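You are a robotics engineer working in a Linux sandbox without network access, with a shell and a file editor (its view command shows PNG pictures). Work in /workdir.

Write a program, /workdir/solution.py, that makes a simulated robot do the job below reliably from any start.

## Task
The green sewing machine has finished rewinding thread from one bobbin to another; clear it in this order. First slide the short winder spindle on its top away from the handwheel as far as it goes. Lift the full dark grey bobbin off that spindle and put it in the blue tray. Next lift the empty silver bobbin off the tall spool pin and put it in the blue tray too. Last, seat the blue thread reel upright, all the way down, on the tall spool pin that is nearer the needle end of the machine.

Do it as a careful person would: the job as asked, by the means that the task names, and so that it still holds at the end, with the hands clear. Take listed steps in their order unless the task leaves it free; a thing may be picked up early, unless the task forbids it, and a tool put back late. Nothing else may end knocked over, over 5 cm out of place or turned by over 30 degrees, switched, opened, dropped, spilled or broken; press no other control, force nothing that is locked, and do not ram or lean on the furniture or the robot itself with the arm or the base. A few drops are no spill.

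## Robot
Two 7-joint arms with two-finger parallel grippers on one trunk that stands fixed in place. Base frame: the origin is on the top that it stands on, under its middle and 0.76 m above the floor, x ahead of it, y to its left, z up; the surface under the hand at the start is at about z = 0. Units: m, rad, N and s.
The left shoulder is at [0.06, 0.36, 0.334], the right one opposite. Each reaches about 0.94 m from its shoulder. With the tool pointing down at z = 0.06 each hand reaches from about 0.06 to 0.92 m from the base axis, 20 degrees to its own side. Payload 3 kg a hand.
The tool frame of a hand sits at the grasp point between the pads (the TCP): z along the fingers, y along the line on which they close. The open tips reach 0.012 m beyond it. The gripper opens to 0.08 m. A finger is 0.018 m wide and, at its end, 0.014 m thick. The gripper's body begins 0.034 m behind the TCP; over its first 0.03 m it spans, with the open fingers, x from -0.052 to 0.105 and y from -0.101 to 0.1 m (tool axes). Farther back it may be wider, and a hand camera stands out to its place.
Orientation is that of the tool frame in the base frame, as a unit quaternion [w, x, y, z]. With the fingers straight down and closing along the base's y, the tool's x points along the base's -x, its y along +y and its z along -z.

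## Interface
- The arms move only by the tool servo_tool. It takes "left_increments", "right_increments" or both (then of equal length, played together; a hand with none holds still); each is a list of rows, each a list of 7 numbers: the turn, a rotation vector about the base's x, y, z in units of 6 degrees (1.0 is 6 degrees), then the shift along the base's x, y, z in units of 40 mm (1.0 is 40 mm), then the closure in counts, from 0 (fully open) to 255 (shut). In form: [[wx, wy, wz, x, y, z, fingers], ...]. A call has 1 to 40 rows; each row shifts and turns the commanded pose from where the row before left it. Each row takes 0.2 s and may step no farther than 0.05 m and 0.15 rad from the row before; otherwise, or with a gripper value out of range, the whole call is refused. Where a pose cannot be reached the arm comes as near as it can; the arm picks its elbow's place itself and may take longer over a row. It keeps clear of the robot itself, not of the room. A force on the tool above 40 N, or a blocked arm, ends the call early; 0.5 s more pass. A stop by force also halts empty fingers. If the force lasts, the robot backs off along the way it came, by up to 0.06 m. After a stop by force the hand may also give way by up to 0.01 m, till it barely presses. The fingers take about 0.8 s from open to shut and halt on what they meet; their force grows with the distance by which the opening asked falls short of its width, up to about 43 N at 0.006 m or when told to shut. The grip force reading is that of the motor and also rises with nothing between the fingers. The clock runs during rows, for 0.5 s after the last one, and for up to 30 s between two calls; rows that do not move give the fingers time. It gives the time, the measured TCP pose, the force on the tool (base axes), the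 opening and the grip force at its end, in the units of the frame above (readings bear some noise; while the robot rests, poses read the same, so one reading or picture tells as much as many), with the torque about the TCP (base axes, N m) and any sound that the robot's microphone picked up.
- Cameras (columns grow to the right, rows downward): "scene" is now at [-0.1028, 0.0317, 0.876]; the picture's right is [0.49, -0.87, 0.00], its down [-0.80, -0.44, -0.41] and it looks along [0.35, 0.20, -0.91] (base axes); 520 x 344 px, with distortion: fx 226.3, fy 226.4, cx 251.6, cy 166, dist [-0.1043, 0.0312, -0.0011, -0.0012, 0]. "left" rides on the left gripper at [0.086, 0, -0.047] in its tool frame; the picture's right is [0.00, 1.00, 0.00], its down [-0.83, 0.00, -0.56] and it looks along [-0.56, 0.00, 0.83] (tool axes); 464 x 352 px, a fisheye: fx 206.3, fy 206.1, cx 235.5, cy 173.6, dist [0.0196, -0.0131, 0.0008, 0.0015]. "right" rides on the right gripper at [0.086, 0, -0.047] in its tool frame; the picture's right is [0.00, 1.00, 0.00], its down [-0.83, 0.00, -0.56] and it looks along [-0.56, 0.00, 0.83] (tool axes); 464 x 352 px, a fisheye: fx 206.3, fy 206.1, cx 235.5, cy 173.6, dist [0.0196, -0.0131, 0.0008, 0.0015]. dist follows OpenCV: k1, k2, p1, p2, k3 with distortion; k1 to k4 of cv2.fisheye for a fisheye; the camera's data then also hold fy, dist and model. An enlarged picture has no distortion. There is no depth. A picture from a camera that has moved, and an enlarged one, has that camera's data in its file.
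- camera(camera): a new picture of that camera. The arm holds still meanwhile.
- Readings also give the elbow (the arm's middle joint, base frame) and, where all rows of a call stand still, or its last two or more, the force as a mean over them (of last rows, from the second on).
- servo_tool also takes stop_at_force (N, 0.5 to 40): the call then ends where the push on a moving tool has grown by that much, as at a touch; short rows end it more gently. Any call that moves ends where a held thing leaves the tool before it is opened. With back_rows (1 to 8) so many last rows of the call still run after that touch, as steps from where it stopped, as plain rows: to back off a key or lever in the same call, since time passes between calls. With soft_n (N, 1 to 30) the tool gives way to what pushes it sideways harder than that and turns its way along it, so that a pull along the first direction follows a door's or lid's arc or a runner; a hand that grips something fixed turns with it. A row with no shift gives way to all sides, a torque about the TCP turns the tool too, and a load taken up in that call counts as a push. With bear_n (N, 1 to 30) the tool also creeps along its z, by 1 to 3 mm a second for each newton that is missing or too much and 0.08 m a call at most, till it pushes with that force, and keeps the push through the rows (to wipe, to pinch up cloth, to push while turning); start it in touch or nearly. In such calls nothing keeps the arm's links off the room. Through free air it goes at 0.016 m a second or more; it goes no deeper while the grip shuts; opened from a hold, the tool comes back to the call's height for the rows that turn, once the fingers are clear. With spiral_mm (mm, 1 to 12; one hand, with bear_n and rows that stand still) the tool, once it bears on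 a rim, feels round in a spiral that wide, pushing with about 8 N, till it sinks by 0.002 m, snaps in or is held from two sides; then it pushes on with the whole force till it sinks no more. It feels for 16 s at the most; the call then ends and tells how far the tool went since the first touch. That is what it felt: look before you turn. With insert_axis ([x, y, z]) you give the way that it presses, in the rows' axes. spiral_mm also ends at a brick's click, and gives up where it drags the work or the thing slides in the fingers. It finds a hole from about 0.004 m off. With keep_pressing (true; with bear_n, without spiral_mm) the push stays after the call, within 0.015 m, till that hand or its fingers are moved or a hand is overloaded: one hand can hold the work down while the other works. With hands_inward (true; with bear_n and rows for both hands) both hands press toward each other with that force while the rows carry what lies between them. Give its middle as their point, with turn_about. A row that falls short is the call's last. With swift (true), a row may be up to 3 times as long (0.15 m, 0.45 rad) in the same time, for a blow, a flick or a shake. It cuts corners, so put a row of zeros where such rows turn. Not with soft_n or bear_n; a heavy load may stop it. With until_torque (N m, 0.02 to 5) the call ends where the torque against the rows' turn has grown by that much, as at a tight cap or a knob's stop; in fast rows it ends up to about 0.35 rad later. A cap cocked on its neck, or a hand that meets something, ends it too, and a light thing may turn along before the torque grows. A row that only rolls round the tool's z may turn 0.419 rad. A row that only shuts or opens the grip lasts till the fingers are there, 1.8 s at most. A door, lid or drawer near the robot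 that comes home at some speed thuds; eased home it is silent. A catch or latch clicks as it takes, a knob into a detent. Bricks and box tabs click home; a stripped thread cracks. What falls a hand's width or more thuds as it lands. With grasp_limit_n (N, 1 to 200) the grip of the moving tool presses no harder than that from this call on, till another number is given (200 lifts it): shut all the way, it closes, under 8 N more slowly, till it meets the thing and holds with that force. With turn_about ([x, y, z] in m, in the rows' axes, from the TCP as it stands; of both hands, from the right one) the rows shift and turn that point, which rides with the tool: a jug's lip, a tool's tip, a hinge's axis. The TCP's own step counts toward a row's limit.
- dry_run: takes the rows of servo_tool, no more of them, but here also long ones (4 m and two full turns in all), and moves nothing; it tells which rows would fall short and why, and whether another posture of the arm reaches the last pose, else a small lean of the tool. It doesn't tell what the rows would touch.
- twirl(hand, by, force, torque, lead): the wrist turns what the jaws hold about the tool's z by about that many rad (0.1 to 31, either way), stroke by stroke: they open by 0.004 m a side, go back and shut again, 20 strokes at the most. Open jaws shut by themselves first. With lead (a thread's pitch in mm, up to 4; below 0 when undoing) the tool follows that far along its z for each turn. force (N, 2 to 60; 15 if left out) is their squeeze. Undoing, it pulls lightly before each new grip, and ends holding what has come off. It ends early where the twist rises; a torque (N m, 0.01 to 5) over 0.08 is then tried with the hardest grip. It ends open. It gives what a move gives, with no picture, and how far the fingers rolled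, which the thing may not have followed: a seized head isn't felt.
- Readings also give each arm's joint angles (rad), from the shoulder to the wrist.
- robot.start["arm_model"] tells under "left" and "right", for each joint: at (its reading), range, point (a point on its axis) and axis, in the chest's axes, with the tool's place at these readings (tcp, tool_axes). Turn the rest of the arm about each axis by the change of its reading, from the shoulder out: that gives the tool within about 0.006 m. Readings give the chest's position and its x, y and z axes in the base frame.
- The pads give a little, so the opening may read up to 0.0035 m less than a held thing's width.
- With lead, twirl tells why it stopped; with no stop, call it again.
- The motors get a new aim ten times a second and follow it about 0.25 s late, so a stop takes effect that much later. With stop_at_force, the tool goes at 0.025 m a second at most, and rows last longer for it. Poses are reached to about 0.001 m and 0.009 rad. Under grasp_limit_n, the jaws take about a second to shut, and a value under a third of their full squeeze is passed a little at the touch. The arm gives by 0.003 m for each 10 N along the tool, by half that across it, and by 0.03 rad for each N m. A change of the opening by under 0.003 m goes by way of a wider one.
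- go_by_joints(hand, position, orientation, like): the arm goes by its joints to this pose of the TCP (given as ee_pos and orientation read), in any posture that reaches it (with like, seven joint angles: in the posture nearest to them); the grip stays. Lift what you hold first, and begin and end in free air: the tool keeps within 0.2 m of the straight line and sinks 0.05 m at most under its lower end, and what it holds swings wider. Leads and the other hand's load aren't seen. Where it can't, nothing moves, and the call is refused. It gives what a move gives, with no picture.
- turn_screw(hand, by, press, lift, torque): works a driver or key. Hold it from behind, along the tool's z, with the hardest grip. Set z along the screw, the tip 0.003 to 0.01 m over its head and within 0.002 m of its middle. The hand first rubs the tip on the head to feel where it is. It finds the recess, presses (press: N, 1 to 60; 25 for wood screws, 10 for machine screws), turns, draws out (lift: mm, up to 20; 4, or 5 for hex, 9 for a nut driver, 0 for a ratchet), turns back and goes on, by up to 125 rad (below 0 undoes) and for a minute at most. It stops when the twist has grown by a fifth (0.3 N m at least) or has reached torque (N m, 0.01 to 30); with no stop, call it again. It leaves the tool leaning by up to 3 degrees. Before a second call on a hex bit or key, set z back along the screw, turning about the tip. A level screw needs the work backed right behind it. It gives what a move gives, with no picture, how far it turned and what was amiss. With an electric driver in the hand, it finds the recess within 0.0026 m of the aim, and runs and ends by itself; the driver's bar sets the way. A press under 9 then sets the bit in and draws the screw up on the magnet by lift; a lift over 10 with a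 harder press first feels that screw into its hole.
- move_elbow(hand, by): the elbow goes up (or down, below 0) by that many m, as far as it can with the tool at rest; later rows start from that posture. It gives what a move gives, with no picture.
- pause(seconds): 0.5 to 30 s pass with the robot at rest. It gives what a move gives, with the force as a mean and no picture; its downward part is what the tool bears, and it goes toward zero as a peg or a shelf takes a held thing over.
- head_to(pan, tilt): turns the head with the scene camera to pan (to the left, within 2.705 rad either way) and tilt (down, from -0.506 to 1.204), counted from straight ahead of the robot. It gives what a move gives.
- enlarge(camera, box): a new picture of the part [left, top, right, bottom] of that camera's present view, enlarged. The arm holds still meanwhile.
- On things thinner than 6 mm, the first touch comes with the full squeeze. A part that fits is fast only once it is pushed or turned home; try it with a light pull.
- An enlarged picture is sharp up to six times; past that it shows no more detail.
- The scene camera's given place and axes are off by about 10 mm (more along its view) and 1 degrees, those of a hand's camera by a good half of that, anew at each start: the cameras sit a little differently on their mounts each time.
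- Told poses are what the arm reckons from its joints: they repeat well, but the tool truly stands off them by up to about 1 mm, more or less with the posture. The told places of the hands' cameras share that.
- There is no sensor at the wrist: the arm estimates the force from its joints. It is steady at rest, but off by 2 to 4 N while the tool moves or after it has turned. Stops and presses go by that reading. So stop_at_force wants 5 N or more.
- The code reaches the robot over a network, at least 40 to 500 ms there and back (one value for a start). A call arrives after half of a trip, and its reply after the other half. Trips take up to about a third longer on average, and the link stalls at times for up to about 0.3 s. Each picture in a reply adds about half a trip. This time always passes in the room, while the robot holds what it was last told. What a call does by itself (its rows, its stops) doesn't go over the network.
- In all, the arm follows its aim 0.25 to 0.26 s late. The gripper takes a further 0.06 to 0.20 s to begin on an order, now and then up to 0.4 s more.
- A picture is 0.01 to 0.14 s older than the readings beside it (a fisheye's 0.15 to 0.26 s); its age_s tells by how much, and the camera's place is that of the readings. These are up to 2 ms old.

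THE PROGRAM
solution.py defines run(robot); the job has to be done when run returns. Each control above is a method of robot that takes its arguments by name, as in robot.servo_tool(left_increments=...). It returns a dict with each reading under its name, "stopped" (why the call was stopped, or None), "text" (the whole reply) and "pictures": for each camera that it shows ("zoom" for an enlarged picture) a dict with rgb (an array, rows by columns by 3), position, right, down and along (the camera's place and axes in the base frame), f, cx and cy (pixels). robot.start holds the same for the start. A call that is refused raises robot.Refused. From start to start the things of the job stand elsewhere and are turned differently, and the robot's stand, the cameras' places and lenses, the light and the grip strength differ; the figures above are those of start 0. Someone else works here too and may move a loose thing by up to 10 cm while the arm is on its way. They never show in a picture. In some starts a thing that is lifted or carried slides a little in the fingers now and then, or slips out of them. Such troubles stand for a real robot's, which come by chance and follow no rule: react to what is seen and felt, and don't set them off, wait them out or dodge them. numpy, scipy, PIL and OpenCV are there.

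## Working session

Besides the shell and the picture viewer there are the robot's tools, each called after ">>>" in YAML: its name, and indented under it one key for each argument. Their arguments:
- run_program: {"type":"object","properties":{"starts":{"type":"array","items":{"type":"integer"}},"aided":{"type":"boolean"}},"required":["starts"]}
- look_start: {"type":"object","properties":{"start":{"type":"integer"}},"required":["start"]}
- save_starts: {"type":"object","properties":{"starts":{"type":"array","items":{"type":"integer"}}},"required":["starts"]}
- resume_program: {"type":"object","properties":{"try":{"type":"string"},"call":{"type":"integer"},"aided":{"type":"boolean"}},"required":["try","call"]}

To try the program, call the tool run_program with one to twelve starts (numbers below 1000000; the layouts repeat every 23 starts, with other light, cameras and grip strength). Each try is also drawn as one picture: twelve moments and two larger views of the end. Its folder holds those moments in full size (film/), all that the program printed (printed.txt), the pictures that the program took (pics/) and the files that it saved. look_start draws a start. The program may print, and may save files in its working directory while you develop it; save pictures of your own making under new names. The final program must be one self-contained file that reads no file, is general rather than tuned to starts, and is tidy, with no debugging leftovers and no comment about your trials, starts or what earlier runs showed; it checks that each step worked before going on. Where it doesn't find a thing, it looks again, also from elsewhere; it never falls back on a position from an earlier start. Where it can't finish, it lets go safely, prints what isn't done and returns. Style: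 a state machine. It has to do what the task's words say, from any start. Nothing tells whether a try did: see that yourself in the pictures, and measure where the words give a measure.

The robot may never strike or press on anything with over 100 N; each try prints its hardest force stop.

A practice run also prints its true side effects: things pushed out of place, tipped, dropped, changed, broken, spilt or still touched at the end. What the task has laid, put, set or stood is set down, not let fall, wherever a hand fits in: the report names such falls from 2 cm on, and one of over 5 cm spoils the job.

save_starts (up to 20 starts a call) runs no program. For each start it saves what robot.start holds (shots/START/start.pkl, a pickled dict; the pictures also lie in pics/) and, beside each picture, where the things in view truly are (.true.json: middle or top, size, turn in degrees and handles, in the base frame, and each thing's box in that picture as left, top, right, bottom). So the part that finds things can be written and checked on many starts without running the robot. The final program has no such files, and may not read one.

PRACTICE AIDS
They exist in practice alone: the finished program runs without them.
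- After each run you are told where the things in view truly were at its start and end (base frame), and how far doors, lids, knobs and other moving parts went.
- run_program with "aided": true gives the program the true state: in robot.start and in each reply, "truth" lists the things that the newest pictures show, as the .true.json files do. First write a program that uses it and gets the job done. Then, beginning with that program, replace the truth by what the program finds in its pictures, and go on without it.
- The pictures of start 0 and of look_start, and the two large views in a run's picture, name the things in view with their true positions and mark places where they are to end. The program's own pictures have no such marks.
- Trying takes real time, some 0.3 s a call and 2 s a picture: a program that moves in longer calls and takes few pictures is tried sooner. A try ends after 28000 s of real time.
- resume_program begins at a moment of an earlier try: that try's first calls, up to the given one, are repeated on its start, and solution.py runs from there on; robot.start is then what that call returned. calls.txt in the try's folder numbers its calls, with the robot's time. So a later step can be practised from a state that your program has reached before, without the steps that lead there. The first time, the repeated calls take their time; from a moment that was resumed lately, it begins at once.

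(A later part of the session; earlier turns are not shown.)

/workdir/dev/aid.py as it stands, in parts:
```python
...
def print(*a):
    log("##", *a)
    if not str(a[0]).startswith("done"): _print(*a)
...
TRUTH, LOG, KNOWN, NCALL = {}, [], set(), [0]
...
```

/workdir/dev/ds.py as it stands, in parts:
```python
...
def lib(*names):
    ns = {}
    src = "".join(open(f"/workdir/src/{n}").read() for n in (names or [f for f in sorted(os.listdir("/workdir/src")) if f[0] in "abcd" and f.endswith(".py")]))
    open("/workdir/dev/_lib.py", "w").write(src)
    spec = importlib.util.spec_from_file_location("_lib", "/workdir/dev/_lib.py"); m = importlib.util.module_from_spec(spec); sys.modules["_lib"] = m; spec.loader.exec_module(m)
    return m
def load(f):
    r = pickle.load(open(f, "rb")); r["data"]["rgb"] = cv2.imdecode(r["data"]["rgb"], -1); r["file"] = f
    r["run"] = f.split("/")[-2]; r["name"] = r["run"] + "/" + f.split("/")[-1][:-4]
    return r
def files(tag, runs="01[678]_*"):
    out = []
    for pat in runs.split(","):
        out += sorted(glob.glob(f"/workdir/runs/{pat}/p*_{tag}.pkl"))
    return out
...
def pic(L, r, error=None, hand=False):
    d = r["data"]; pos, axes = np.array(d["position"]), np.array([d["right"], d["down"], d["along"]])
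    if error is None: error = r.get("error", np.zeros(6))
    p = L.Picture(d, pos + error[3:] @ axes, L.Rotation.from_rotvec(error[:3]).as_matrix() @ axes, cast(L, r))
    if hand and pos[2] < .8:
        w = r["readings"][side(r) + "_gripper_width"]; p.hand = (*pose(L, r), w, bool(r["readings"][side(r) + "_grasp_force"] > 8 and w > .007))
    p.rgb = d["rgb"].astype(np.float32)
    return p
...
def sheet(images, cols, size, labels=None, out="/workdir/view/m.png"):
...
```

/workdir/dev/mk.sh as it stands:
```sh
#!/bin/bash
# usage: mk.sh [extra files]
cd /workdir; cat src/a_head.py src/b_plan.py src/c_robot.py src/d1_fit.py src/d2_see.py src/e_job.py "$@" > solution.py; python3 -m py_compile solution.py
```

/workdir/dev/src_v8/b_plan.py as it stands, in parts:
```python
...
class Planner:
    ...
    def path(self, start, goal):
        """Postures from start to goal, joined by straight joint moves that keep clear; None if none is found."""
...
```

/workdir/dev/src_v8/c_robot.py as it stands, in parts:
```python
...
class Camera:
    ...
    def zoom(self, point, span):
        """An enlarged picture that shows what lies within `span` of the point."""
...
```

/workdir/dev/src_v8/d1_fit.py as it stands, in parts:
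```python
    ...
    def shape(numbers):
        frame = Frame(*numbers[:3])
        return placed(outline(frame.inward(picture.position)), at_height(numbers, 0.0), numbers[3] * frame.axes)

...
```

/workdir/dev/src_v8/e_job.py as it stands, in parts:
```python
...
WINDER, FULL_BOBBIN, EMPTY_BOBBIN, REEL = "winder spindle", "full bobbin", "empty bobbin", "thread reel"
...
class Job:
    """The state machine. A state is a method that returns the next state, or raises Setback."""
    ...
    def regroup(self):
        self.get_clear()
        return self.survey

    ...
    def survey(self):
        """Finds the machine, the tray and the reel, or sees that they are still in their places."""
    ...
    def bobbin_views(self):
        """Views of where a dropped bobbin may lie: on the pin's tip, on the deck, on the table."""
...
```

```bash
cd /workdir && grep -n "TRUE\|approach\|setback" runs/052_start1002/log.txt | cut -c1-400 | head -50; echo; grep -n "TRUE\|approach\|setback" runs/053_start1008/log.txt | cut -c1-400| head; ls runs/052_start1002/*_run.pkl runs/053_start1008/*_run.pkl; python - <<'E'
import sys; sys.path.insert(0,'dev')
from ds import *
rs=[load(f) for f in files("run","052_*,053_*")]
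sheet([r['data']['rgb'] for r in rs],5,300,[r['name'][8:] for r in rs])
E
```

```text
4:  [140.4] approach left [0.3968 0.338  0.46  ] yaw 0 lean 34.0 room 0.076 [-0.98 -0.48  0.83  2.01  0.19  2.04 -0.27]
9:  [158.8] approach left [ 0.2423 -0.0249  0.15  ] yaw -75 lean 40.0 room 0.113 [ 0.11  0.71  1.14  2.08 -0.57  1.57  0.33]
12:TRUE {'name': 'empty bobbin', 'centre': [0.353, -0.021, 0.009], 'size': [0.02, 0.02, 0.012], 'yaw': -74.0, 'tilt': 90, 'foot_top_z': [-0.004, 0.023]}
13:  [165.0] approach left [ 0.353 -0.021  0.2  ] yaw -150 lean 0.0 room 0.055 [-0.62  0.9   1.6   2.36 -1.04  1.13 -0.99]
14:  [167.9] approach left [ 0.353 -0.021  0.2  ] yaw -150 lean 35.0 room 0.078 [-0.34  0.55  1.51  2.36 -1.24  1.32 -0.71]
15:  [170.7] approach left [ 0.353 -0.021  0.2  ] yaw -110 lean 0.0 room 0.036 [-0.63  0.74  1.58  2.37 -0.92  1.01 -0.36]
16:  [174.0] approach left [ 0.353 -0.021  0.2  ] yaw -110 lean 35.0 room 0.092 [-0.08  0.63  1.29  2.09 -0.92  1.59 -0.26]
17:  [177.2] approach left [ 0.353 -0.021  0.2  ] yaw -70 lean 0.0 room 0.037 [-0.63  0.69  1.57  2.38 -0.88  0.98  0.31]
18:  [180.6] approach left [ 0.353 -0.021  0.2  ] yaw -70 lean 35.0 room 0.092 [-0.1   0.79  1.26  1.91 -0.68  1.7   0.26]
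19:  [183.9] approach left [ 0.353 -0.021  0.2  ] yaw -30 lean 0.0 room 0.053 [-0.63  0.65  1.57  2.38 -0.84  0.95  0.98]
20:  [187.2] approach left [ 0.353 -0.021  0.2  ] yaw -30 lean 35.0 room 0.069 [-0.29  0.89  1.33  1.95 -0.5   1.55  0.81]
21:  [190.5] approach left [ 0.353 -0.021  0.2  ] yaw 10 lean 0.0 room 0.043 [-0.64  0.45  1.55  2.41 -0.64  0.83  1.55]
22:  [193.6] approach left [ 0.353 -0.021  0.2  ] yaw 10 lean 35.0 room 0.035 [-0.55  0.83  1.4   2.19 -0.31  1.14  1.27]
23:  [199.8] approach left [ 0.353 -0.021  0.1  ] yaw -150 lean 0.0 room 0.025 [ 0.23  0.31  0.64  2.45 -0.41  0.47 -1.41]
24:  [204.4] approach left [ 0.353 -0.021  0.1  ] yaw -150 lean 35.0 room 0.085 [ 0.55  0.34  0.5   2.36 -1.14  0.88 -0.65]
25:  [208.2] approach left [ 0.353 -0.021  0.1  ] yaw -110 lean 0.0 room 0.025 [ 0.23  0.31  0.64  2.45 -0.41  0.47 -0.71]
26:  [212.6] approach left [ 0.353 -0.021  0.1  ] yaw -110 lean 35.0 room 0.083 [ 0.6   0.46  0.48  2.14 -0.71  1.17 -0.36]
27:  [217.1] approach left [ 0.353 -0.021  0.1  ] yaw -70 lean 0.0 room 0.027 [ 0.36  0.29  0.52  2.46 -0.32  0.46 -0.08]
28:  [221.9] approach left [ 0.353 -0.021  0.1  ] yaw -70 lean 35.0 room 0.083 [ 0.55  0.54  0.45  1.98 -0.36  1.3  -0.  ]
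29:  [225.3] approach left [ 0.353 -0.021  0.1  ] yaw -30 lean 0.0 room 0.030 [ 0.53  0.26  0.36  2.46 -0.21  0.44  0.55]
30:  [230.0] approach left [ 0.353 -0.021  0.1  ] yaw -30 lean 35.0 room 0.077 [ 0.42  0.53  0.45  2.01 -0.02  1.23  0.37]
31:  [233.4] approach left [ 0.353 -0.021  0.1  ] yaw 10 lean 0.0 room 0.032 [ 0.63  0.25  0.27  2.46 -0.16  0.44  1.2 ]
32:  [237.6] approach left [ 0.353 -0.021  0.1  ] yaw 10 lean 35.0 room 0.028 [0.29 0.44 0.48 2.2  0.35 0.95 0.68]
33:  [246.8] approach left [ 0.353 -0.021  0.06 ] yaw -150 lean 0.0 room 0.025 [ 0.95  0.35 -0.03  2.45  0.03  0.34 -1.72]
34:  [251.7] approach left [ 0.353 -0.021  0.06 ] yaw -150 lean 35.0 room 0.055 [ 1.37  0.42 -0.32  2.36 -0.93  0.61 -0.71]
35:  [255.8] approach left [ 0.353 -0.021  0.06 ] yaw -110 lean 0.0 room 0.025 [ 0.95  0.35 -0.03  2.45  0.03  0.34 -1.03]
36:  [260.4] approach left [ 0.353 -0.021  0.06 ] yaw -110 lean 35.0 room 0.057 [ 1.26  0.51 -0.21  2.15 -0.43  0.96 -0.53]
37:  [263.8] approach left [ 0.353 -0.021  0.06 ] yaw -70 lean 0.0 room 0.028 [ 1.01  0.36 -0.08  2.45  0.08  0.34 -0.36]
38:  [268.3] approach left [ 0.353 -0.021  0.06 ] yaw -70 lean 35.0 room 0.057 [ 1.1   0.58 -0.14  1.98 -0.08  1.18 -0.21]
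39:  [271.9] approach left [ 0.353 -0.021  0.06 ] yaw -30 lean 0.0 room 0.035 [ 1.14  0.36 -0.2   2.44  0.21  0.35  0.24]
40:  [275.6] approach left [ 0.353 -0.021  0.06 ] yaw -30 lean 35.0 room 0.060 [ 0.94  0.57 -0.09  1.99  0.25  1.18  0.16]
41:  [279.1] approach left [ 0.353 -0.021  0.06 ] yaw 10 lean 0.0 room 0.040 [ 1.27  0.38 -0.31  2.44  0.32  0.36  0.86]
42:  [282.4] approach left [ 0.353 -0.021  0.06 ] yaw 10 lean 35.0 room 0.035 [ 0.9   0.49 -0.13  2.16  0.66  1.    0.44]

4:  [141.3] approach left [0.3445 0.3647 0.46  ] yaw 0 lean 34.0 room 0.076 [-0.91 -0.63  0.68  2.16  0.16  2.05 -0.41]
9:  [159.2] approach left [0.2032 0.0123 0.15  ] yaw -74 lean 40.0 room 0.078 [ 0.02  0.59  1.22  2.27 -0.48  1.46  0.35]
12:TRUE {'name': 'empty bobbin', 'centre': [0.418, 0.074, 0.009], 'size': [0.02, 0.02, 0.012], 'yaw': -7.0, 'tilt': 90, 'foot_top_z': [-0.004, 0.023]}
13:  [167.1] approach left [0.418 0.074 0.2  ] yaw -150 lean 0.0 room 0.015 [-0.08 -0.08  0.76  2.52  0.08  0.68 -2.  ]
14:  [172.6] approach left [0.418 0.074 0.2  ] yaw -150 lean 35.0 room 0.023 [-0.09 -0.09  0.9   2.56 -0.9   0.69 -1.08]
15:  [177.2] approach left [0.418 0.074 0.2  ] yaw -110 lean 0.0 room 0.052 [-0.06 -0.07  0.74  2.52  0.08  0.68 -1.3 ]
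16:  [180.7] approach left [0.418 0.074 0.2  ] yaw -110 lean 35.0 room 0.067 [ 0.2   0.13  0.67  2.3  -0.66  1.17 -0.65]
17:  [184.8] approach left [0.418 0.074 0.2  ] yaw -70 lean 0.0 room 0.012 [ 0.15 -0.06  0.53  2.52  0.05  0.68 -0.59]
18:  [189.5] approach left [0.418 0.074 0.2  ] yaw -70 lean 35.0 room 0.067 [ 0.31  0.27  0.48  2.09 -0.35  1.41 -0.24]
19:  [192.9] approach left [0.418 0.074 0.2  ] yaw -30 lean 0.0 room 0.033 [ 0.27 -0.06  0.4   2.52  0.04  0.68  0.12]
runs/052_start1002/p008_run.pkl
runs/052_start1002/p009_run.pkl
runs/052_start1002/p010_run.pkl
runs/052_start1002/p011_run.pkl
runs/052_start1002/p012_run.pkl
runs/052_start1002/p013_run.pkl
runs/052_start1002/p014_run.pkl
runs/052_start1002/p015_run.pkl
runs/052_start1002/p016_run.pkl
runs/052_start1002/p017_run.pkl
runs/052_start1002/p018_run.pkl
runs/052_start1002/p019_run.pkl
runs/052_start1002/p020_run.pkl
runs/052_start1002/p021_run.pkl
runs/052_start1002/p022_run.pkl
runs/052_start1002/p023_run.pkl
runs/052_start1002/p024_run.pkl
runs/052_start1002/p025_run.pkl
runs/052_start1002/p026_run.pkl
runs/052_start1002/p027_run.pkl
runs/052_start1002/p028_run.pkl
runs/052_start1002/p029_run.pkl
runs/052_start1002/p030_run.pkl
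runs/052_start1002/p031_run.pkl
runs/052_start1002/p032_run.pkl
runs/052_start1002/p033_run.pkl
runs/052_start1002/p034_run.pkl
runs/052_start1002/p035_run.pkl
runs/052_start1002/p036_run.pkl
runs/052_start1002/p037_run.pkl
runs/053_start1008/p008_run.pkl
runs/053_start1008/p009_run.pkl
runs/053_start1008/p010_run.pkl
runs/053_start1008/p011_run.pkl
runs/053_start1008/p012_run.pkl
runs/053_start1008/p013_run.pkl
runs/053_start1008/p014_run.pkl
runs/053_start1008/p015_run.pkl
runs/053_start1008/p016_run.pkl
runs/053_start1008/p017_run.pkl
runs/053_start1008/p018_run.pkl
runs/053_start1008/p019_run.pkl
runs/053_start1008/p020_run.pkl
runs/053_start1008/p021_run.pkl
runs/053_start1008/p022_run.pkl
runs/053_start1008/p023_run.pkl
```

View /workdir/view/m.png

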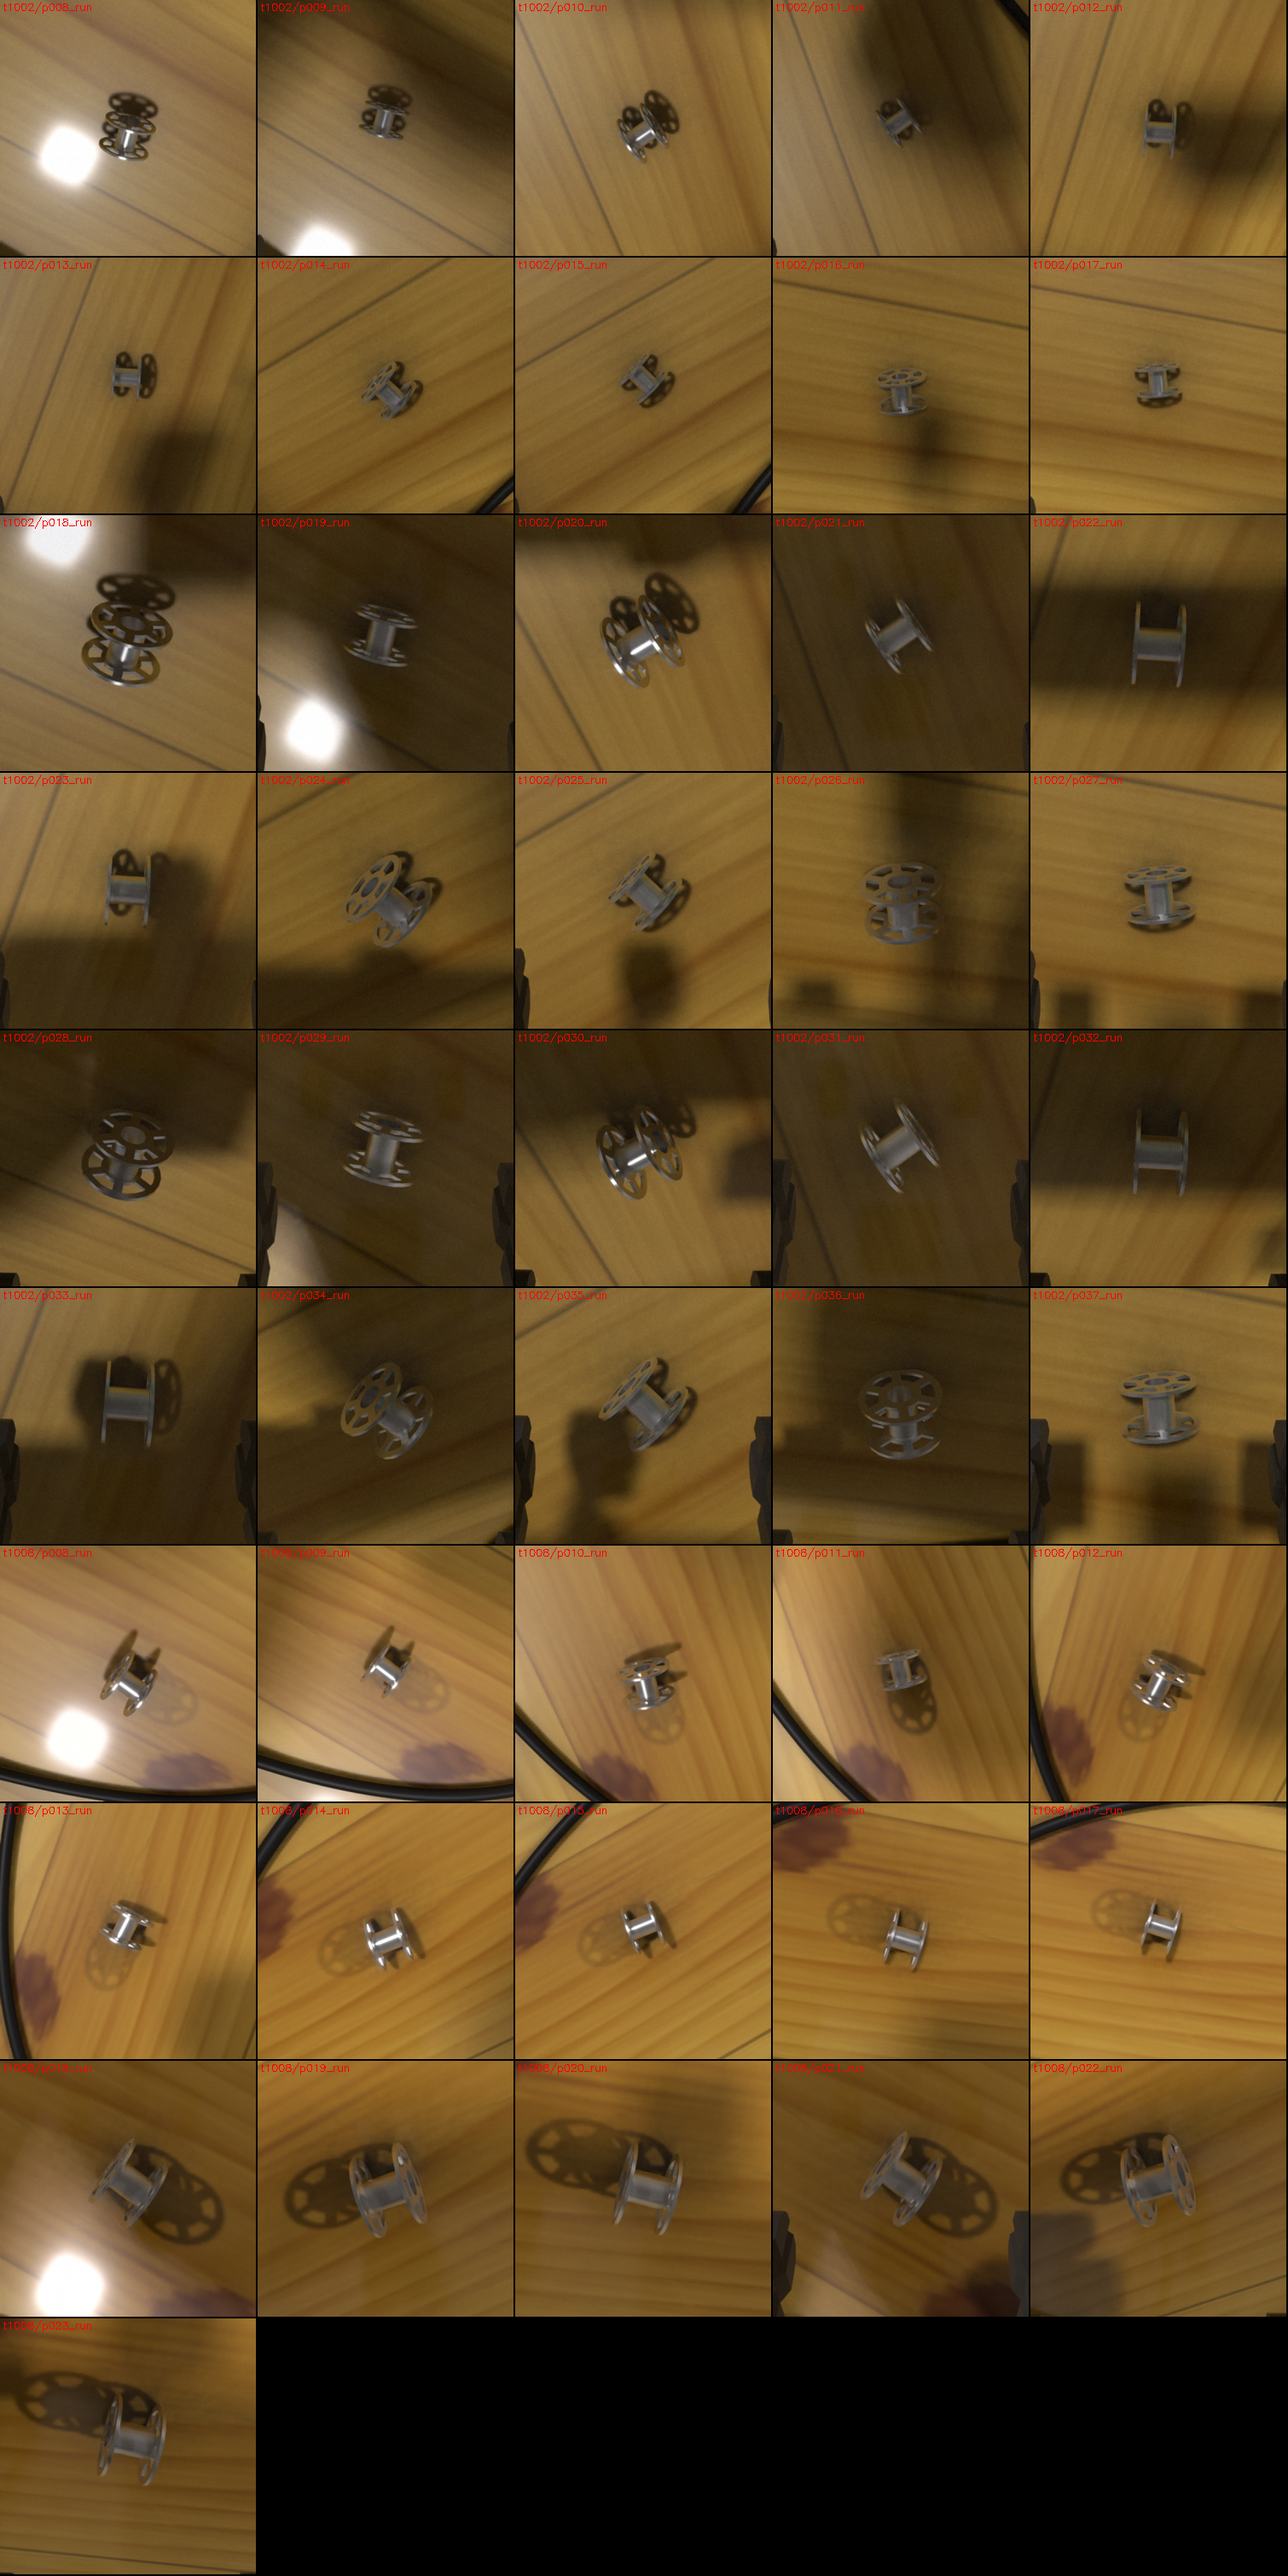

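```bash
cd /workdir && python - <<'E'
import sys; sys.path.insert(0,'dev')
from ds import *
L=lib()
rs=[load(f) for f in files("run","052_*,053_*")]
rs=[rs[i] for i in (0,3,4,8,10,12,14,18,20,24,26,28,30,32,35,40,41,43)]
ims=[]
for r in rs:
    p=pic(L,r); t=p.tones; h,w=t.shape[:2]; c=slice(h//4,3*h//4)
    g=(t[...,2]-t[...,1])  # bluer minus greener?
    b=t[...,2]+t[...,1]
    ims+= [p.rgb[c,c], (128+ (t[...,2]-np.median(t[...,2]))*300)[c,c], (128+(b-np.median(b))*200)[c,c]]
    print(r['name'], t.shape, np.median(t.reshape(-1,3),axis=0), r['data']['f'])
sheet(ims,9,170)
E
```

```text
052_start1002/p008_run (464, 464, 3) [ 4.818  -0.1592 -0.3139] 1138.1
052_start1002/p011_run (464, 464, 3) [ 4.4441 -0.1989 -0.5204] 1164.8
052_start1002/p012_run (464, 464, 3) [ 4.6027 -0.2182 -0.6439] 1139.8
052_start1002/p016_run (464, 464, 3) [ 4.4847 -0.2262 -0.7111] 1136.3
052_start1002/p018_run (464, 464, 3) [ 4.6328 -0.1798 -0.4052] 1210.2
052_start1002/p020_run (464, 464, 3) [ 4.5291 -0.2182 -0.6181] 1192.8
052_start1002/p022_run (464, 464, 3) [ 4.2129 -0.2267 -0.6803] 1210.2
052_start1002/p026_run (464, 464, 3) [ 4.2092 -0.2278 -0.7212] 1192.8
052_start1002/p028_run (464, 464, 3) [ 3.9643 -0.2158 -0.5809] 984.5
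052_start1002/p032_run (464, 464, 3) [ 3.7951 -0.2267 -0.6624] 984.5
052_start1002/p034_run (464, 464, 3) [ 3.8785 -0.2277 -0.6825] 984.5
052_start1002/p036_run (464, 464, 3) [ 3.8419 -0.2264 -0.6655] 974.2
053_start1008/p008_run (464, 464, 3) [ 4.8366 -0.1867 -0.3183] 1134.6
053_start1008/p010_run (464, 464, 3) [ 4.7032 -0.2339 -0.4958] 1136.3
053_start1008/p013_run (464, 464, 3) [ 4.704  -0.2477 -0.6571] 1170.3
053_start1008/p018_run (464, 464, 3) [ 4.3011 -0.2509 -0.6142] 1107.6
053_start1008/p019_run (464, 464, 3) [ 4.359  -0.2687 -0.7678] 1119.3
053_start1008/p021_run (464, 464, 3) [ 4.2081 -0.2647 -0.7252] 862.4
```

View /workdir/view/m.png

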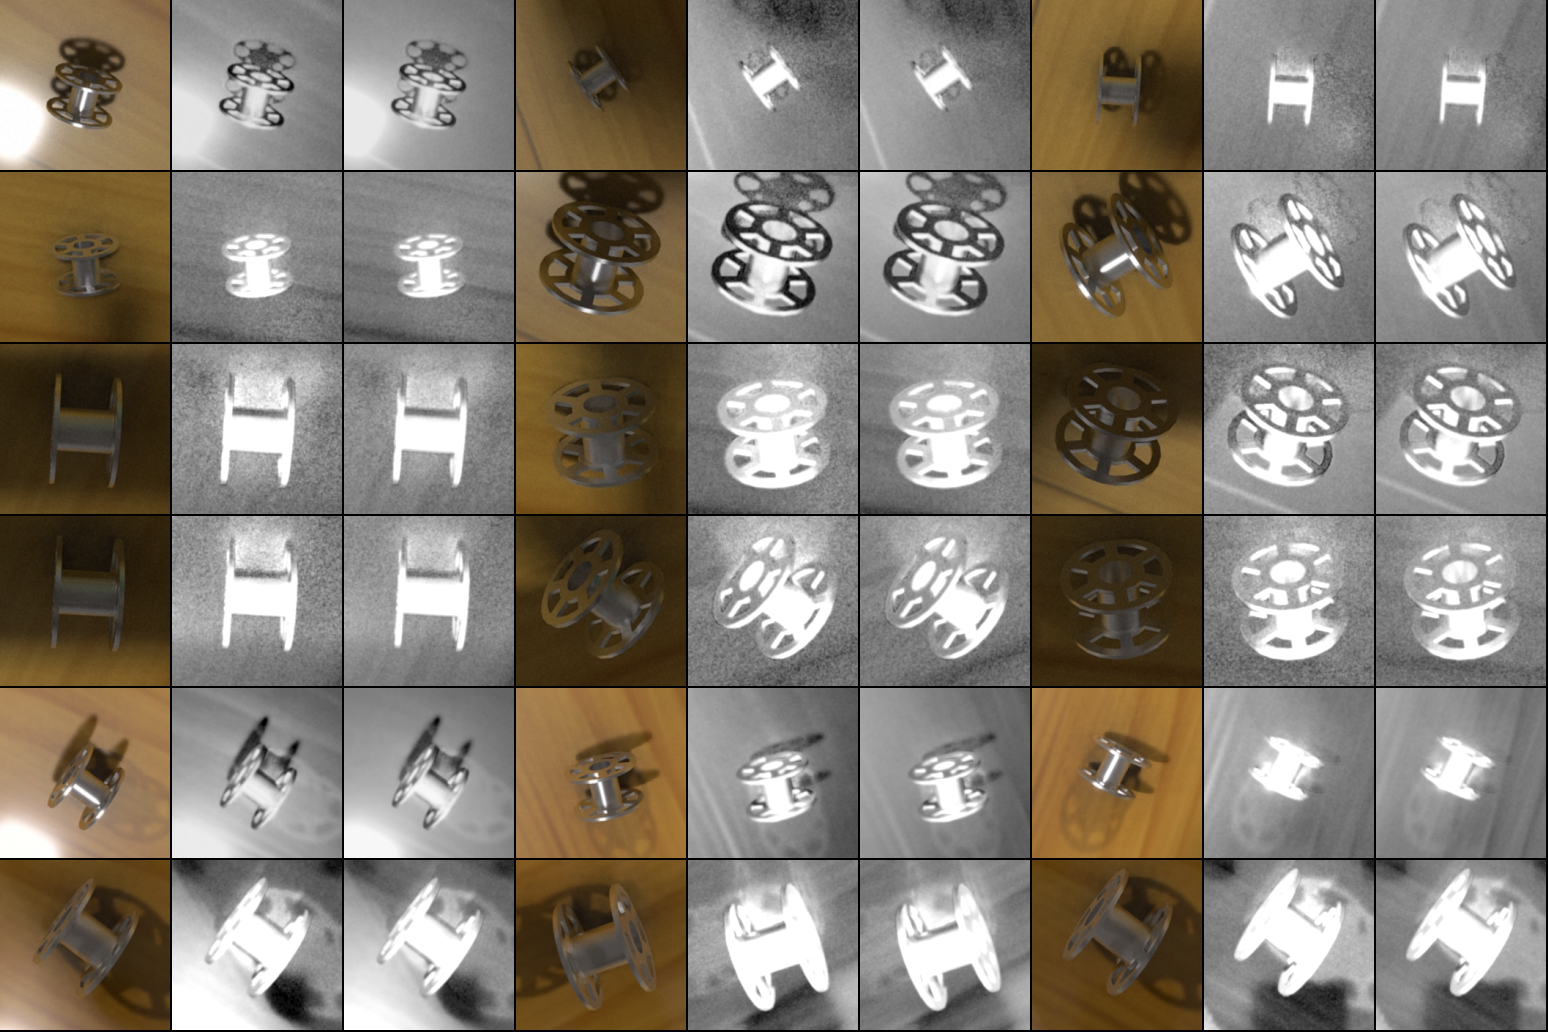

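```bash
cd /workdir && for r in 036_start3 038_start303 039_start51; do echo == $r; grep -n -B4 -A2 "empty bobbin is no longer between" runs/$r/log.txt | cut -c1-220; done
cat > dev/where.py <<'E'


# ---- where is the stray bobbin (needs aided)
def run(robot):
    job = Job(robot); job.to_do = [EMPTY_BOBBIN, REEL]; job.last_lifted = EMPTY_BOBBIN
    job.regroup(); TRUTH.pop("empty bobbin", None); job.survey()
    for view in job.bobbin_views():
        b = TRUTH.get("empty bobbin")
        if b:
            view[0].zoom(np.array(b["centre"]), 0.03)
    print("TRUE", TRUTH.get("empty bobbin"), job.machine)
E
dev/mk.sh dev/aid.py dev/where.py
```

```text
== 036_start3
37-    p18 find_bobbin -> [0.3396 0.4021 0.279 ] [0.56] 0.8s
38-[115.6] call 74 lift_bobbin w0.0192/0.08
39-[119.8] call 75 stow_bobbin w0.0192/0.08
40-    go_by_joints t 124.8 at [0.2971, 0.0584, 0.2165] F [0.4, 4.6, -2.8] w 0.0 stopped stopped (left hand): the held thing left the tool; the commanded pose is now the measured one {'heard': 'thud, thud, thud, thud', '
41:## stow_bobbin: the empty bobbin is no longer between the fingers
42-[124.8] call 78 regroup w0.0/0.08
43-    servo_tool t 126.5 at [0.2306, 0.032, 0.1738] F [-2.0, 3.5, -2.9] w 0.01 stopped None {'heard': 'thud, thud, thud, thud'}
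== 038_start303
43-    p20 find_tray -> (0.2306 0.0197 -4.8) [1.0] 0.6s
44-    p21 tray_contents -> 706 points [] 0.0s
45-    p20 find_reel -> [0.3559 0.0725 0.028 ] [0. 0. 1.] [0.91] 0.7s
46-    go_by_joints t 134.5 at [0.2299, 0.0377, 0.26] F [0.2, -1.4, -0.4] w 0.0 stopped stopped (left hand): the held thing left the tool; the commanded pose is now the measured one {'heard': 'thud', 'stopped (left hand)
47:## stow_bobbin: the empty bobbin is no longer between the fingers
48-[134.5] call 86 regroup w0.0/0.0801
49-[140.8] call 89 survey w0.0099/0.0801
== 039_start51
44-    p20 find_bobbin -> [0.3891 0.3017 0.279 ] [0.6] 1.0s
45-    p21 find_bobbin -> [0.3892 0.3018 0.279 ] [0.64] 1.5s
46-[145.4] call 94 lift_bobbin w0.0192/0.08
47-    servo_tool t 149.5 at [0.3891, 0.3021, 0.376] F [-3.5, 0.8, -1.7] w 0.0 stopped stopped in row 17 (left hand): the held thing left the tool; the commanded pose is now the measured one {'heard': 'thud'}
48:## lift_bobbin: the empty bobbin is no longer between the fingers
49-[149.5] call 95 regroup w0.0/0.08
50-[153.6] call 98 survey w0.01/0.08
```

>>> resume_program:
  try: "036_start3"
  call: 78
  aided: true

```text
start 3: the program ran to its end; ended at 198 s after 55 calls; force stops 0; side effects: bobbin bare tipped; bobbin bare on the floor; bobbin bare was dropped, not set down; picture: runs/054_start3/film.png
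truly, at the start (base frame, m): bobbin middle [0.312, 0.229, 0.287], turned 0.0 degrees; blue bobbin tray top [0.18, 0.07, 0.003], turned 85.0 degrees; empty bobbin middle [0.34, 0.402, 0.285], turned 0.0 degrees; thread reel middle [0.017, 0.162, 0.028], turned -81.0 degrees; green sewing machine left spool pin top [0.34, 0.402, 0.279], turned -90.0 degrees; green sewing machine carry grip middle [0.318, 0.338, 0.28], turned to -0.0 degrees (shut 0.0, open 90.0); green sewing machine handwheel middle [0.32, 0.187, 0.218], turned to -0.0 degrees (shut 0.0, open 360.0); green sewing machine tension dial middle [0.265, 0.433, 0.228], turned to 60.0 degrees (shut 0.0, open 180.0); green sewing machine stitch length slider middle [0.264, 0.279, 0.223], slid to 0.022 (shut 0.0, open 0.033); green sewing machine run button middle [0.268, 0.433, 0.203], slid to -0.0 (shut 0.0, open 0.003)
truly, at the end (base frame, m): green sewing machine bobbin winder middle [0.312, 0.24, 0.278], slid to 0.0 (shut 0.0, open 0.011); bobbin middle [0.193, 0.052, 0.01], turned 46.0 degrees; blue bobbin tray top [0.18, 0.07, 0.003], turned 85.0 degrees; thread reel middle [0.017, 0.162, 0.028], turned -81.0 degrees; green sewing machine left spool pin top [0.34, 0.402, 0.279], turned -90.0 degrees; green sewing machine carry grip middle [0.318, 0.338, 0.28], turned to -0.0 degrees (shut 0.0, open 90.0); green sewing machine tension dial middle [0.265, 0.433, 0.228], turned to 60.0 degrees (shut 0.0, open 180.0); green sewing machine winder shaft middle [0.312, 0.24, 0.283], turned to 9.5 degrees (shut 0.0, open 360.0); green sewing machine stitch length slider middle [0.264, 0.279, 0.223], slid to 0.022 (shut 0.0, open 0.033); green sewing machine middle [0.317, 0.386, 0.172], turned -90.0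 degrees; green sewing machine stitch dial middle [0.26, 0.274, 0.135], turned to 0.0 degrees (shut 0.0, open 250.0); green sewing machine handwheel middle [0.32, 0.187, 0.218], turned to -0.0 degrees (shut 0.0, open 360.0); green sewing machine bobbin cover middle [0.274, 0.492, 0.074], slid to 0.0 (shut 0.0, open 0.027); green sewing machine reverse lever middle [0.259, 0.218, 0.102], slid to -0.0 (shut 0.0, open 0.012)
truly, parts that move: green sewing machine carry grip turns from 0 (shut) to 90 (open) degrees: -0 at the start, -0 to -0 on the way, -0 at the end; green sewing machine handwheel turns from 0 (shut) to 360 (open) degrees: -0 at the start, -0 to -0 on the way, -0 at the end; green sewing machine tension dial turns from 0 (shut) to 180 (open) degrees: 60 at the start, 60 to 60 on the way, 60 at the end; green sewing machine stitch length slider slides from 0 (shut) to 33 (open) mm: 22 at the start, 22 to 22 on the way, 22 at the end; green sewing machine run button slides from 0 (shut) to 3 (open) mm: -0 at the start, -0 to -0 on the way, -0 at the end; green sewing machine presser foot slides from 0 (shut) to 7 (open) mm: 7 at the start, 7 to 7 on the way, 7 at the end; green sewing machine stitch dial turns from 0 (shut) to 250 (open) degrees: 0 at the start, 0 to 0 on the way, 0 at the end; green sewing machine reverse lever slides from 0 (shut) to 12 (open) mm: -0 at the start, -0 to -0 on the way, -0 at the end
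TRUE None Frame(x=np.float64(0.33976114398268936), y=np.float64(0.4030119529471523), yaw=np.float64(-1.1094099288259802))
```

>>> resume_program:
  try: "038_start303"
  call: 86
  aided: true

```text
start 303: the program ran to its end; ended at 229 s after 71 calls; force stops 0; side effects: bobbin bare tipped; bobbin bare was dropped, not set down; picture: runs/055_start303/film.png
truly, at the start (base frame, m): bobbin middle [0.362, 0.179, 0.287], turned 0.0 degrees; blue bobbin tray top [0.23, 0.02, 0.003], turned 85.0 degrees; empty bobbin middle [0.39, 0.352, 0.285], turned 0.0 degrees; thread reel middle [0.356, 0.073, 0.028], turned -147.0 degrees; green sewing machine left spool pin top [0.39, 0.352, 0.279], turned -90.0 degrees; green sewing machine carry grip middle [0.368, 0.288, 0.28], turned to -0.0 degrees (shut 0.0, open 90.0); green sewing machine tension dial middle [0.315, 0.383, 0.228], turned to 60.0 degrees (shut 0.0, open 180.0); green sewing machine run button middle [0.318, 0.383, 0.203], slid to -0.0 (shut 0.0, open 0.003); green sewing machine handwheel middle [0.37, 0.137, 0.218], turned to -0.0 degrees (shut 0.0, open 360.0); green sewing machine stitch length slider middle [0.314, 0.229, 0.223], slid to 0.022 (shut 0.0, open 0.033); green sewing machine middle [0.367, 0.336, 0.172], turned -90.0 degrees
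truly, at the end (base frame, m): green sewing machine bobbin winder middle [0.362, 0.19, 0.278], slid to 0.0 (shut 0.0, open 0.011); bobbin middle [0.243, 0.0, 0.01], turned 103.0 degrees; blue bobbin tray top [0.23, 0.02, 0.003], turned 85.0 degrees; empty bobbin middle [0.377, 0.061, 0.006], turned 22.0 degrees; thread reel middle [0.356, 0.073, 0.028], turned -147.0 degrees; green sewing machine left spool pin top [0.39, 0.352, 0.279], turned -90.0 degrees; green sewing machine tension dial middle [0.315, 0.383, 0.228], turned to 60.0 degrees (shut 0.0, open 180.0); green sewing machine carry grip middle [0.368, 0.288, 0.28], turned to -0.0 degrees (shut 0.0, open 90.0); green sewing machine stitch length slider middle [0.314, 0.229, 0.223], slid to 0.022 (shut 0.0, open 0.033); green sewing machine winder shaft middle [0.362, 0.19, 0.283], turned to -9.9 degrees (shut 0.0, open 360.0); green sewing machine presser foot middle [0.36, 0.444, 0.111], slid to 0.007 (shut 0.0, open 0.007); green sewing machine presser foot lever middle [0.433, 0.442, 0.151], turned to 69.9 degrees (shut 0.0, open 70.0); green sewing machine middle [0.367, 0.336, 0.172], turned -90.0 degrees; green sewing machine bobbin cover middle [0.324, 0.442, 0.074], slid to 0.0 (shut 0.0, open 0.027); green sewing machine stitch dial middle [0.31, 0.224, 0.135], turned to 0.0 degrees (shut 0.0, open 250.0); green sewing machine handwheel middle [0.37, 0.137, 0.218], turned to 0.0 degrees (shut 0.0, open 360.0)
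truly, parts that move: green sewing machine carry grip turns from 0 (shut) to 90 (open) degrees: -0 at the start, -0 to -0 on the way, -0 at the end; green sewing machine tension dial turns from 0 (shut) to 180 (open) degrees: 60 at the start, 60 to 60 on the way, 60 at the end; green sewing machine run button slides from 0 (shut) to 3 (open) mm: -0 at the start, -0 to -0 on the way, -0 at the end; green sewing machine handwheel turns from 0 (shut) to 360 (open) degrees: -0 at the start, -0 to -0 on the way, 0 at the end; green sewing machine stitch length slider slides from 0 (shut) to 33 (open) mm: 22 at the start, 22 to 22 on the way, 22 at the end; green sewing machine stitch dial turns from 0 (shut) to 250 (open) degrees: 0 at the start, 0 to 0 on the way, 0 at the end; green sewing machine reverse lever slides from 0 (shut) to 12 (open) mm: -0 at the start, -0 to -0 on the way, -0 at the end; green sewing machine bobbin cover slides from 0 (shut) to 27 (open) mm: 0 at the start, 0 to 0 on the way, 0 at the end
TRUE {'name': 'empty bobbin', 'centre': [0.377, 0.061, 0.006], 'size': [0.02, 0.02, 0.012], 'yaw': 22.0, 'tilt': 180, 'foot_top_z': [0.0, 0.012]} Frame(x=np.float64(0.3896648865121231), y=np.float64(0.3513797029813978), yaw=np.float64(-0.2610517786247384))
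```

>>> resume_program:
  try: "039_start51"
  call: 95
  aided: true

```text
start 51: the program ran to its end; ended at 219 s after 66 calls; force stops 0; side effects: bobbin grey tipped; bobbin bare tipped; bobbin grey was dropped, not set down; bobbin bare was dropped, not set down; picture: runs/056_start51/film.png
truly, at the start (base frame, m): bobbin middle [0.362, 0.129, 0.287], turned 0.0 degrees; blue bobbin tray top [0.23, -0.03, 0.003], turned 85.0 degrees; empty bobbin middle [0.39, 0.302, 0.285], turned 0.0 degrees; thread reel middle [0.252, 0.097, 0.028], turned -129.0 degrees; green sewing machine left spool pin top [0.39, 0.302, 0.279], turned -90.0 degrees; green sewing machine handwheel middle [0.37, 0.087, 0.218], turned to -0.0 degrees (shut 0.0, open 360.0); green sewing machine carry grip middle [0.368, 0.238, 0.28], turned to -0.0 degrees (shut 0.0, open 90.0); green sewing machine take-up lever middle [0.315, 0.408, 0.246], slid to 0.0 (shut 0.0, open 0.04); green sewing machine stitch length slider middle [0.314, 0.179, 0.223], slid to 0.022 (shut 0.0, open 0.033); green sewing machine tension dial middle [0.315, 0.333, 0.228], turned to 60.0 degrees (shut 0.0, open 180.0); green sewing machine plug middle [0.578, -0.08, 0.1], turned -90.0 degrees
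truly, at the end (base frame, m): green sewing machine bobbin winder middle [0.362, 0.14, 0.278], slid to 0.0 (shut 0.0, open 0.011); bobbin middle [0.232, -0.061, 0.01], turned 140.0 degrees; blue bobbin tray top [0.23, -0.03, 0.003], turned 85.0 degrees; empty bobbin middle [0.457, 0.256, 0.009], turned 66.0 degrees; thread reel middle [0.252, 0.097, 0.028], turned -129.0 degrees; green sewing machine left spool pin top [0.39, 0.302, 0.279], turned -90.0 degrees; green sewing machine tension dial middle [0.315, 0.333, 0.228], turned to 60.0 degrees (shut 0.0, open 180.0); green sewing machine run button middle [0.318, 0.333, 0.203], slid to -0.0 (shut 0.0, open 0.003); green sewing machine carry grip middle [0.368, 0.238, 0.28], turned to -0.0 degrees (shut 0.0, open 90.0); green sewing machine stitch length slider middle [0.314, 0.179, 0.223], slid to 0.022 (shut 0.0, open 0.033); green sewing machine presser foot lever middle [0.433, 0.392, 0.151], turned to 69.9 degrees (shut 0.0, open 70.0); green sewing machine winder shaft middle [0.362, 0.14, 0.283], turned to 9.6 degrees (shut 0.0, open 360.0); green sewing machine middle [0.367, 0.286, 0.172], turned -90.0 degrees; green sewing machine bobbin cover middle [0.324, 0.392, 0.074], slid to 0.0 (shut 0.0, open 0.027); green sewing machine stitch dial middle [0.31, 0.174, 0.135], turned to 0.0 degrees (shut 0.0, open 250.0)
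truly, parts that move: green sewing machine handwheel turns from 0 (shut) to 360 (open) degrees: -0 at the start, -0 to -0 on the way, -0 at the end; green sewing machine carry grip turns from 0 (shut) to 90 (open) degrees: -0 at the start, -0 to -0 on the way, -0 at the end; green sewing machine take-up lever slides from 0 (shut) to 40 (open) mm: 0 at the start, 0 to 0.3 on the way, 0.3 at the end; green sewing machine stitch length slider slides from 0 (shut) to 33 (open) mm: 22 at the start, 22 to 22 on the way, 22 at the end; green sewing machine tension dial turns from 0 (shut) to 180 (open) degrees: 60 at the start, 60 to 60 on the way, 60 at the end; green sewing machine presser foot lever turns from 0 (shut) to 70 (open) degrees: 70 at the start, 69.9 to 70 on the way, 69.9 at the end; green sewing machine stitch dial turns from 0 (shut) to 250 (open) degrees: 0 at the start, 0 to 0 on the way, 0 at the end; green sewing machine presser foot slides from 0 (shut) to 7 (open) mm: 7 at the start, 7 to 7 on the way, 7 at the end
TRUE {'name': 'empty bobbin', 'centre': [0.457, 0.256, 0.009], 'size': [0.02, 0.02, 0.012], 'yaw': 66.0, 'tilt': 90, 'foot_top_z': [-0.004, 0.023]} Frame(x=np.float64(0.3881758268404722), y=np.float64(0.30138893158835367), yaw=np.float64(-0.31860835341913))
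```

```bash
cd /workdir && cat dev/t_stray.py; echo ------; cat dev/both_stray.py | head -60; echo; for d in runs/039_* runs/047_*; do echo $d; grep -h -B1 "shows_windows -> True" $d/log.txt | grep find_bobbin | awk '{print $4,$5,$6,$7,$8}' | cut -c1-24 | uniq | head -8 | tr '\n' ';'; echo; done
```

```text
import sys, time; sys.path.insert(0,'dev')
from ds import *
L = lib()
ring = L.ring(L.BOBBIN_HEIGHT * L.UP, L.BOBBIN_RADIUS, L.unit(L.BLUER - L.GREENER), 24)
for f in files("_look", "022_*"):
    r = load(f); p = pic(L, r); p.hand = r["hand"]
    last = load(files("_look", r["run"])[-1])["truth"]
    m = L.Frame(*pin(r)[:2], 0)
    for n in ("bobbin", "empty bobbin"):
        c = np.array(last[n]["centre"])
        if c[2] < 0: continue
        if c[2] > .3: foot, rad = m.outward((0, 0, .34)), .012
        elif c[2] > .2: foot, rad = m.outward(L.DECK_MIDDLE), .2
        else: foot, rad = np.array([.17, .07, 0]), .32
        t = time.time(); sh = foot + L.likely_shifts(p, L.placed(ring, foot), rad, 30)
        d = np.linalg.norm((sh - c)[:, :2], axis=1); k = d.argmin()
        print(r["name"], "scene" if p.position[2] > .8 else "hand ", n, c, last[n].get("tilt"), "rank", k, f"off {d[k]*1000:.0f} mm {time.time()-t:.1f}s")
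# the window template in the head camera's enlarged pictures
S = []; _f = L.fit
def fit(*a, **k):
    r = _f(*a, **k); S.append(round(r[1], 2)); return r
L.fit = fit
for f in files("spot_reel", "020_*,021_*"):
    r = load(f); p = pic(L, r)
    if p.position[2] < .8: continue
    t = L.find_tray(p, (0.2, 0.02), 0.2)
    if not t: continue
    place = t.outward((-0.015, -0.025, 0.003)); S.clear()
    if p.shows(place): print(r["name"], L.find_bobbin(p, place, 0.008) is not None, S, end=" | ")
------


# ---- both bobbins lie about already
def _tb(self): return self.search_bobbin
_tb.__name__ = "take_bobbin"
Job.take_bobbin = _tb
def run(robot):
    job = Job(robot)
    job.to_do = [FULL_BOBBIN, EMPTY_BOBBIN, REEL]
    job.run()

runs/039_start46
[0.334 0.0847 0. ] [0.85;[0.3332 0.0848 0. ] [0.9;[0.366 0.0273 0. ] [0.79;[0.3644 0.0273 0. ] [0.8;
runs/039_start47
[ 0.4298 -0.0589 0. ];[ 0.4278 -0.0613 0. ];[ 0.5681 -0.0704 0. ];
runs/039_start48
[0.3446 0.0458 0. ] [0.8;[0.3452 0.0461 0. ] [0.9;
runs/039_start49
[0.2818 0.4919 0. ] [0.4;[0.4433 0.2551 0. ] [0.8;[0.4423 0.2568 0. ] [0.8;
runs/039_start50
[0.294 0.0102 0. ] [0.86;[0.2923 0.0136 0. ] [0.7;[0.3618 0.0176 0. ] [0.8;[0.3569 0.0211 0. ] [0.9;
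runs/039_start51

runs/039_start52
[0.3492 0.0598 0. ] [0.8;[0.3487 0.0606 0. ] [0.8;
runs/039_start53
[0.3074 0.043 0. ] [0.79;[0.3042 0.044 0. ] [0.92;
runs/039_start54
[0.6097 0.0764 0. ] [0.9;[0.6101 0.076 0. ] [0.94;
runs/039_start55

runs/047_start47
[ 0.2775 -0.0234 0. ];[ 0.2771 -0.0236 0. ];[ 0.2774 -0.0234 0. ];[ 0.2777 -0.0235 0. ];[ 0.2778 -0.0219 0. ];[ 0.2773 -0.0232 0. ];
runs/047_start48
[ 0.2912 -0.0394 0. ];[ 0.2923 -0.0384 0. ];[ 0.2836 -0.0809 0. ];[ 0.2847 -0.0806 0. ];[0.4151 0.02 0. ] [0.89];[0.4161 0.021 0. ] [0.94;[0.4163 0.0221 0. ] [0.9;[0.4164 0.0219 0. ] [0.9;
runs/047_start52
[ 0.425 -0.0364 0. ];[0.345 0.4269 0. ] [0.48;
runs/047_start55
[0.3213 0.1339 0. ] [0.9;[0.3215 0.1365 0. ] [0.9;
runs/047_start57
[0.2977 0.0957 0. ] [0.8;[0.2972 0.0973 0. ] [0.8;
```

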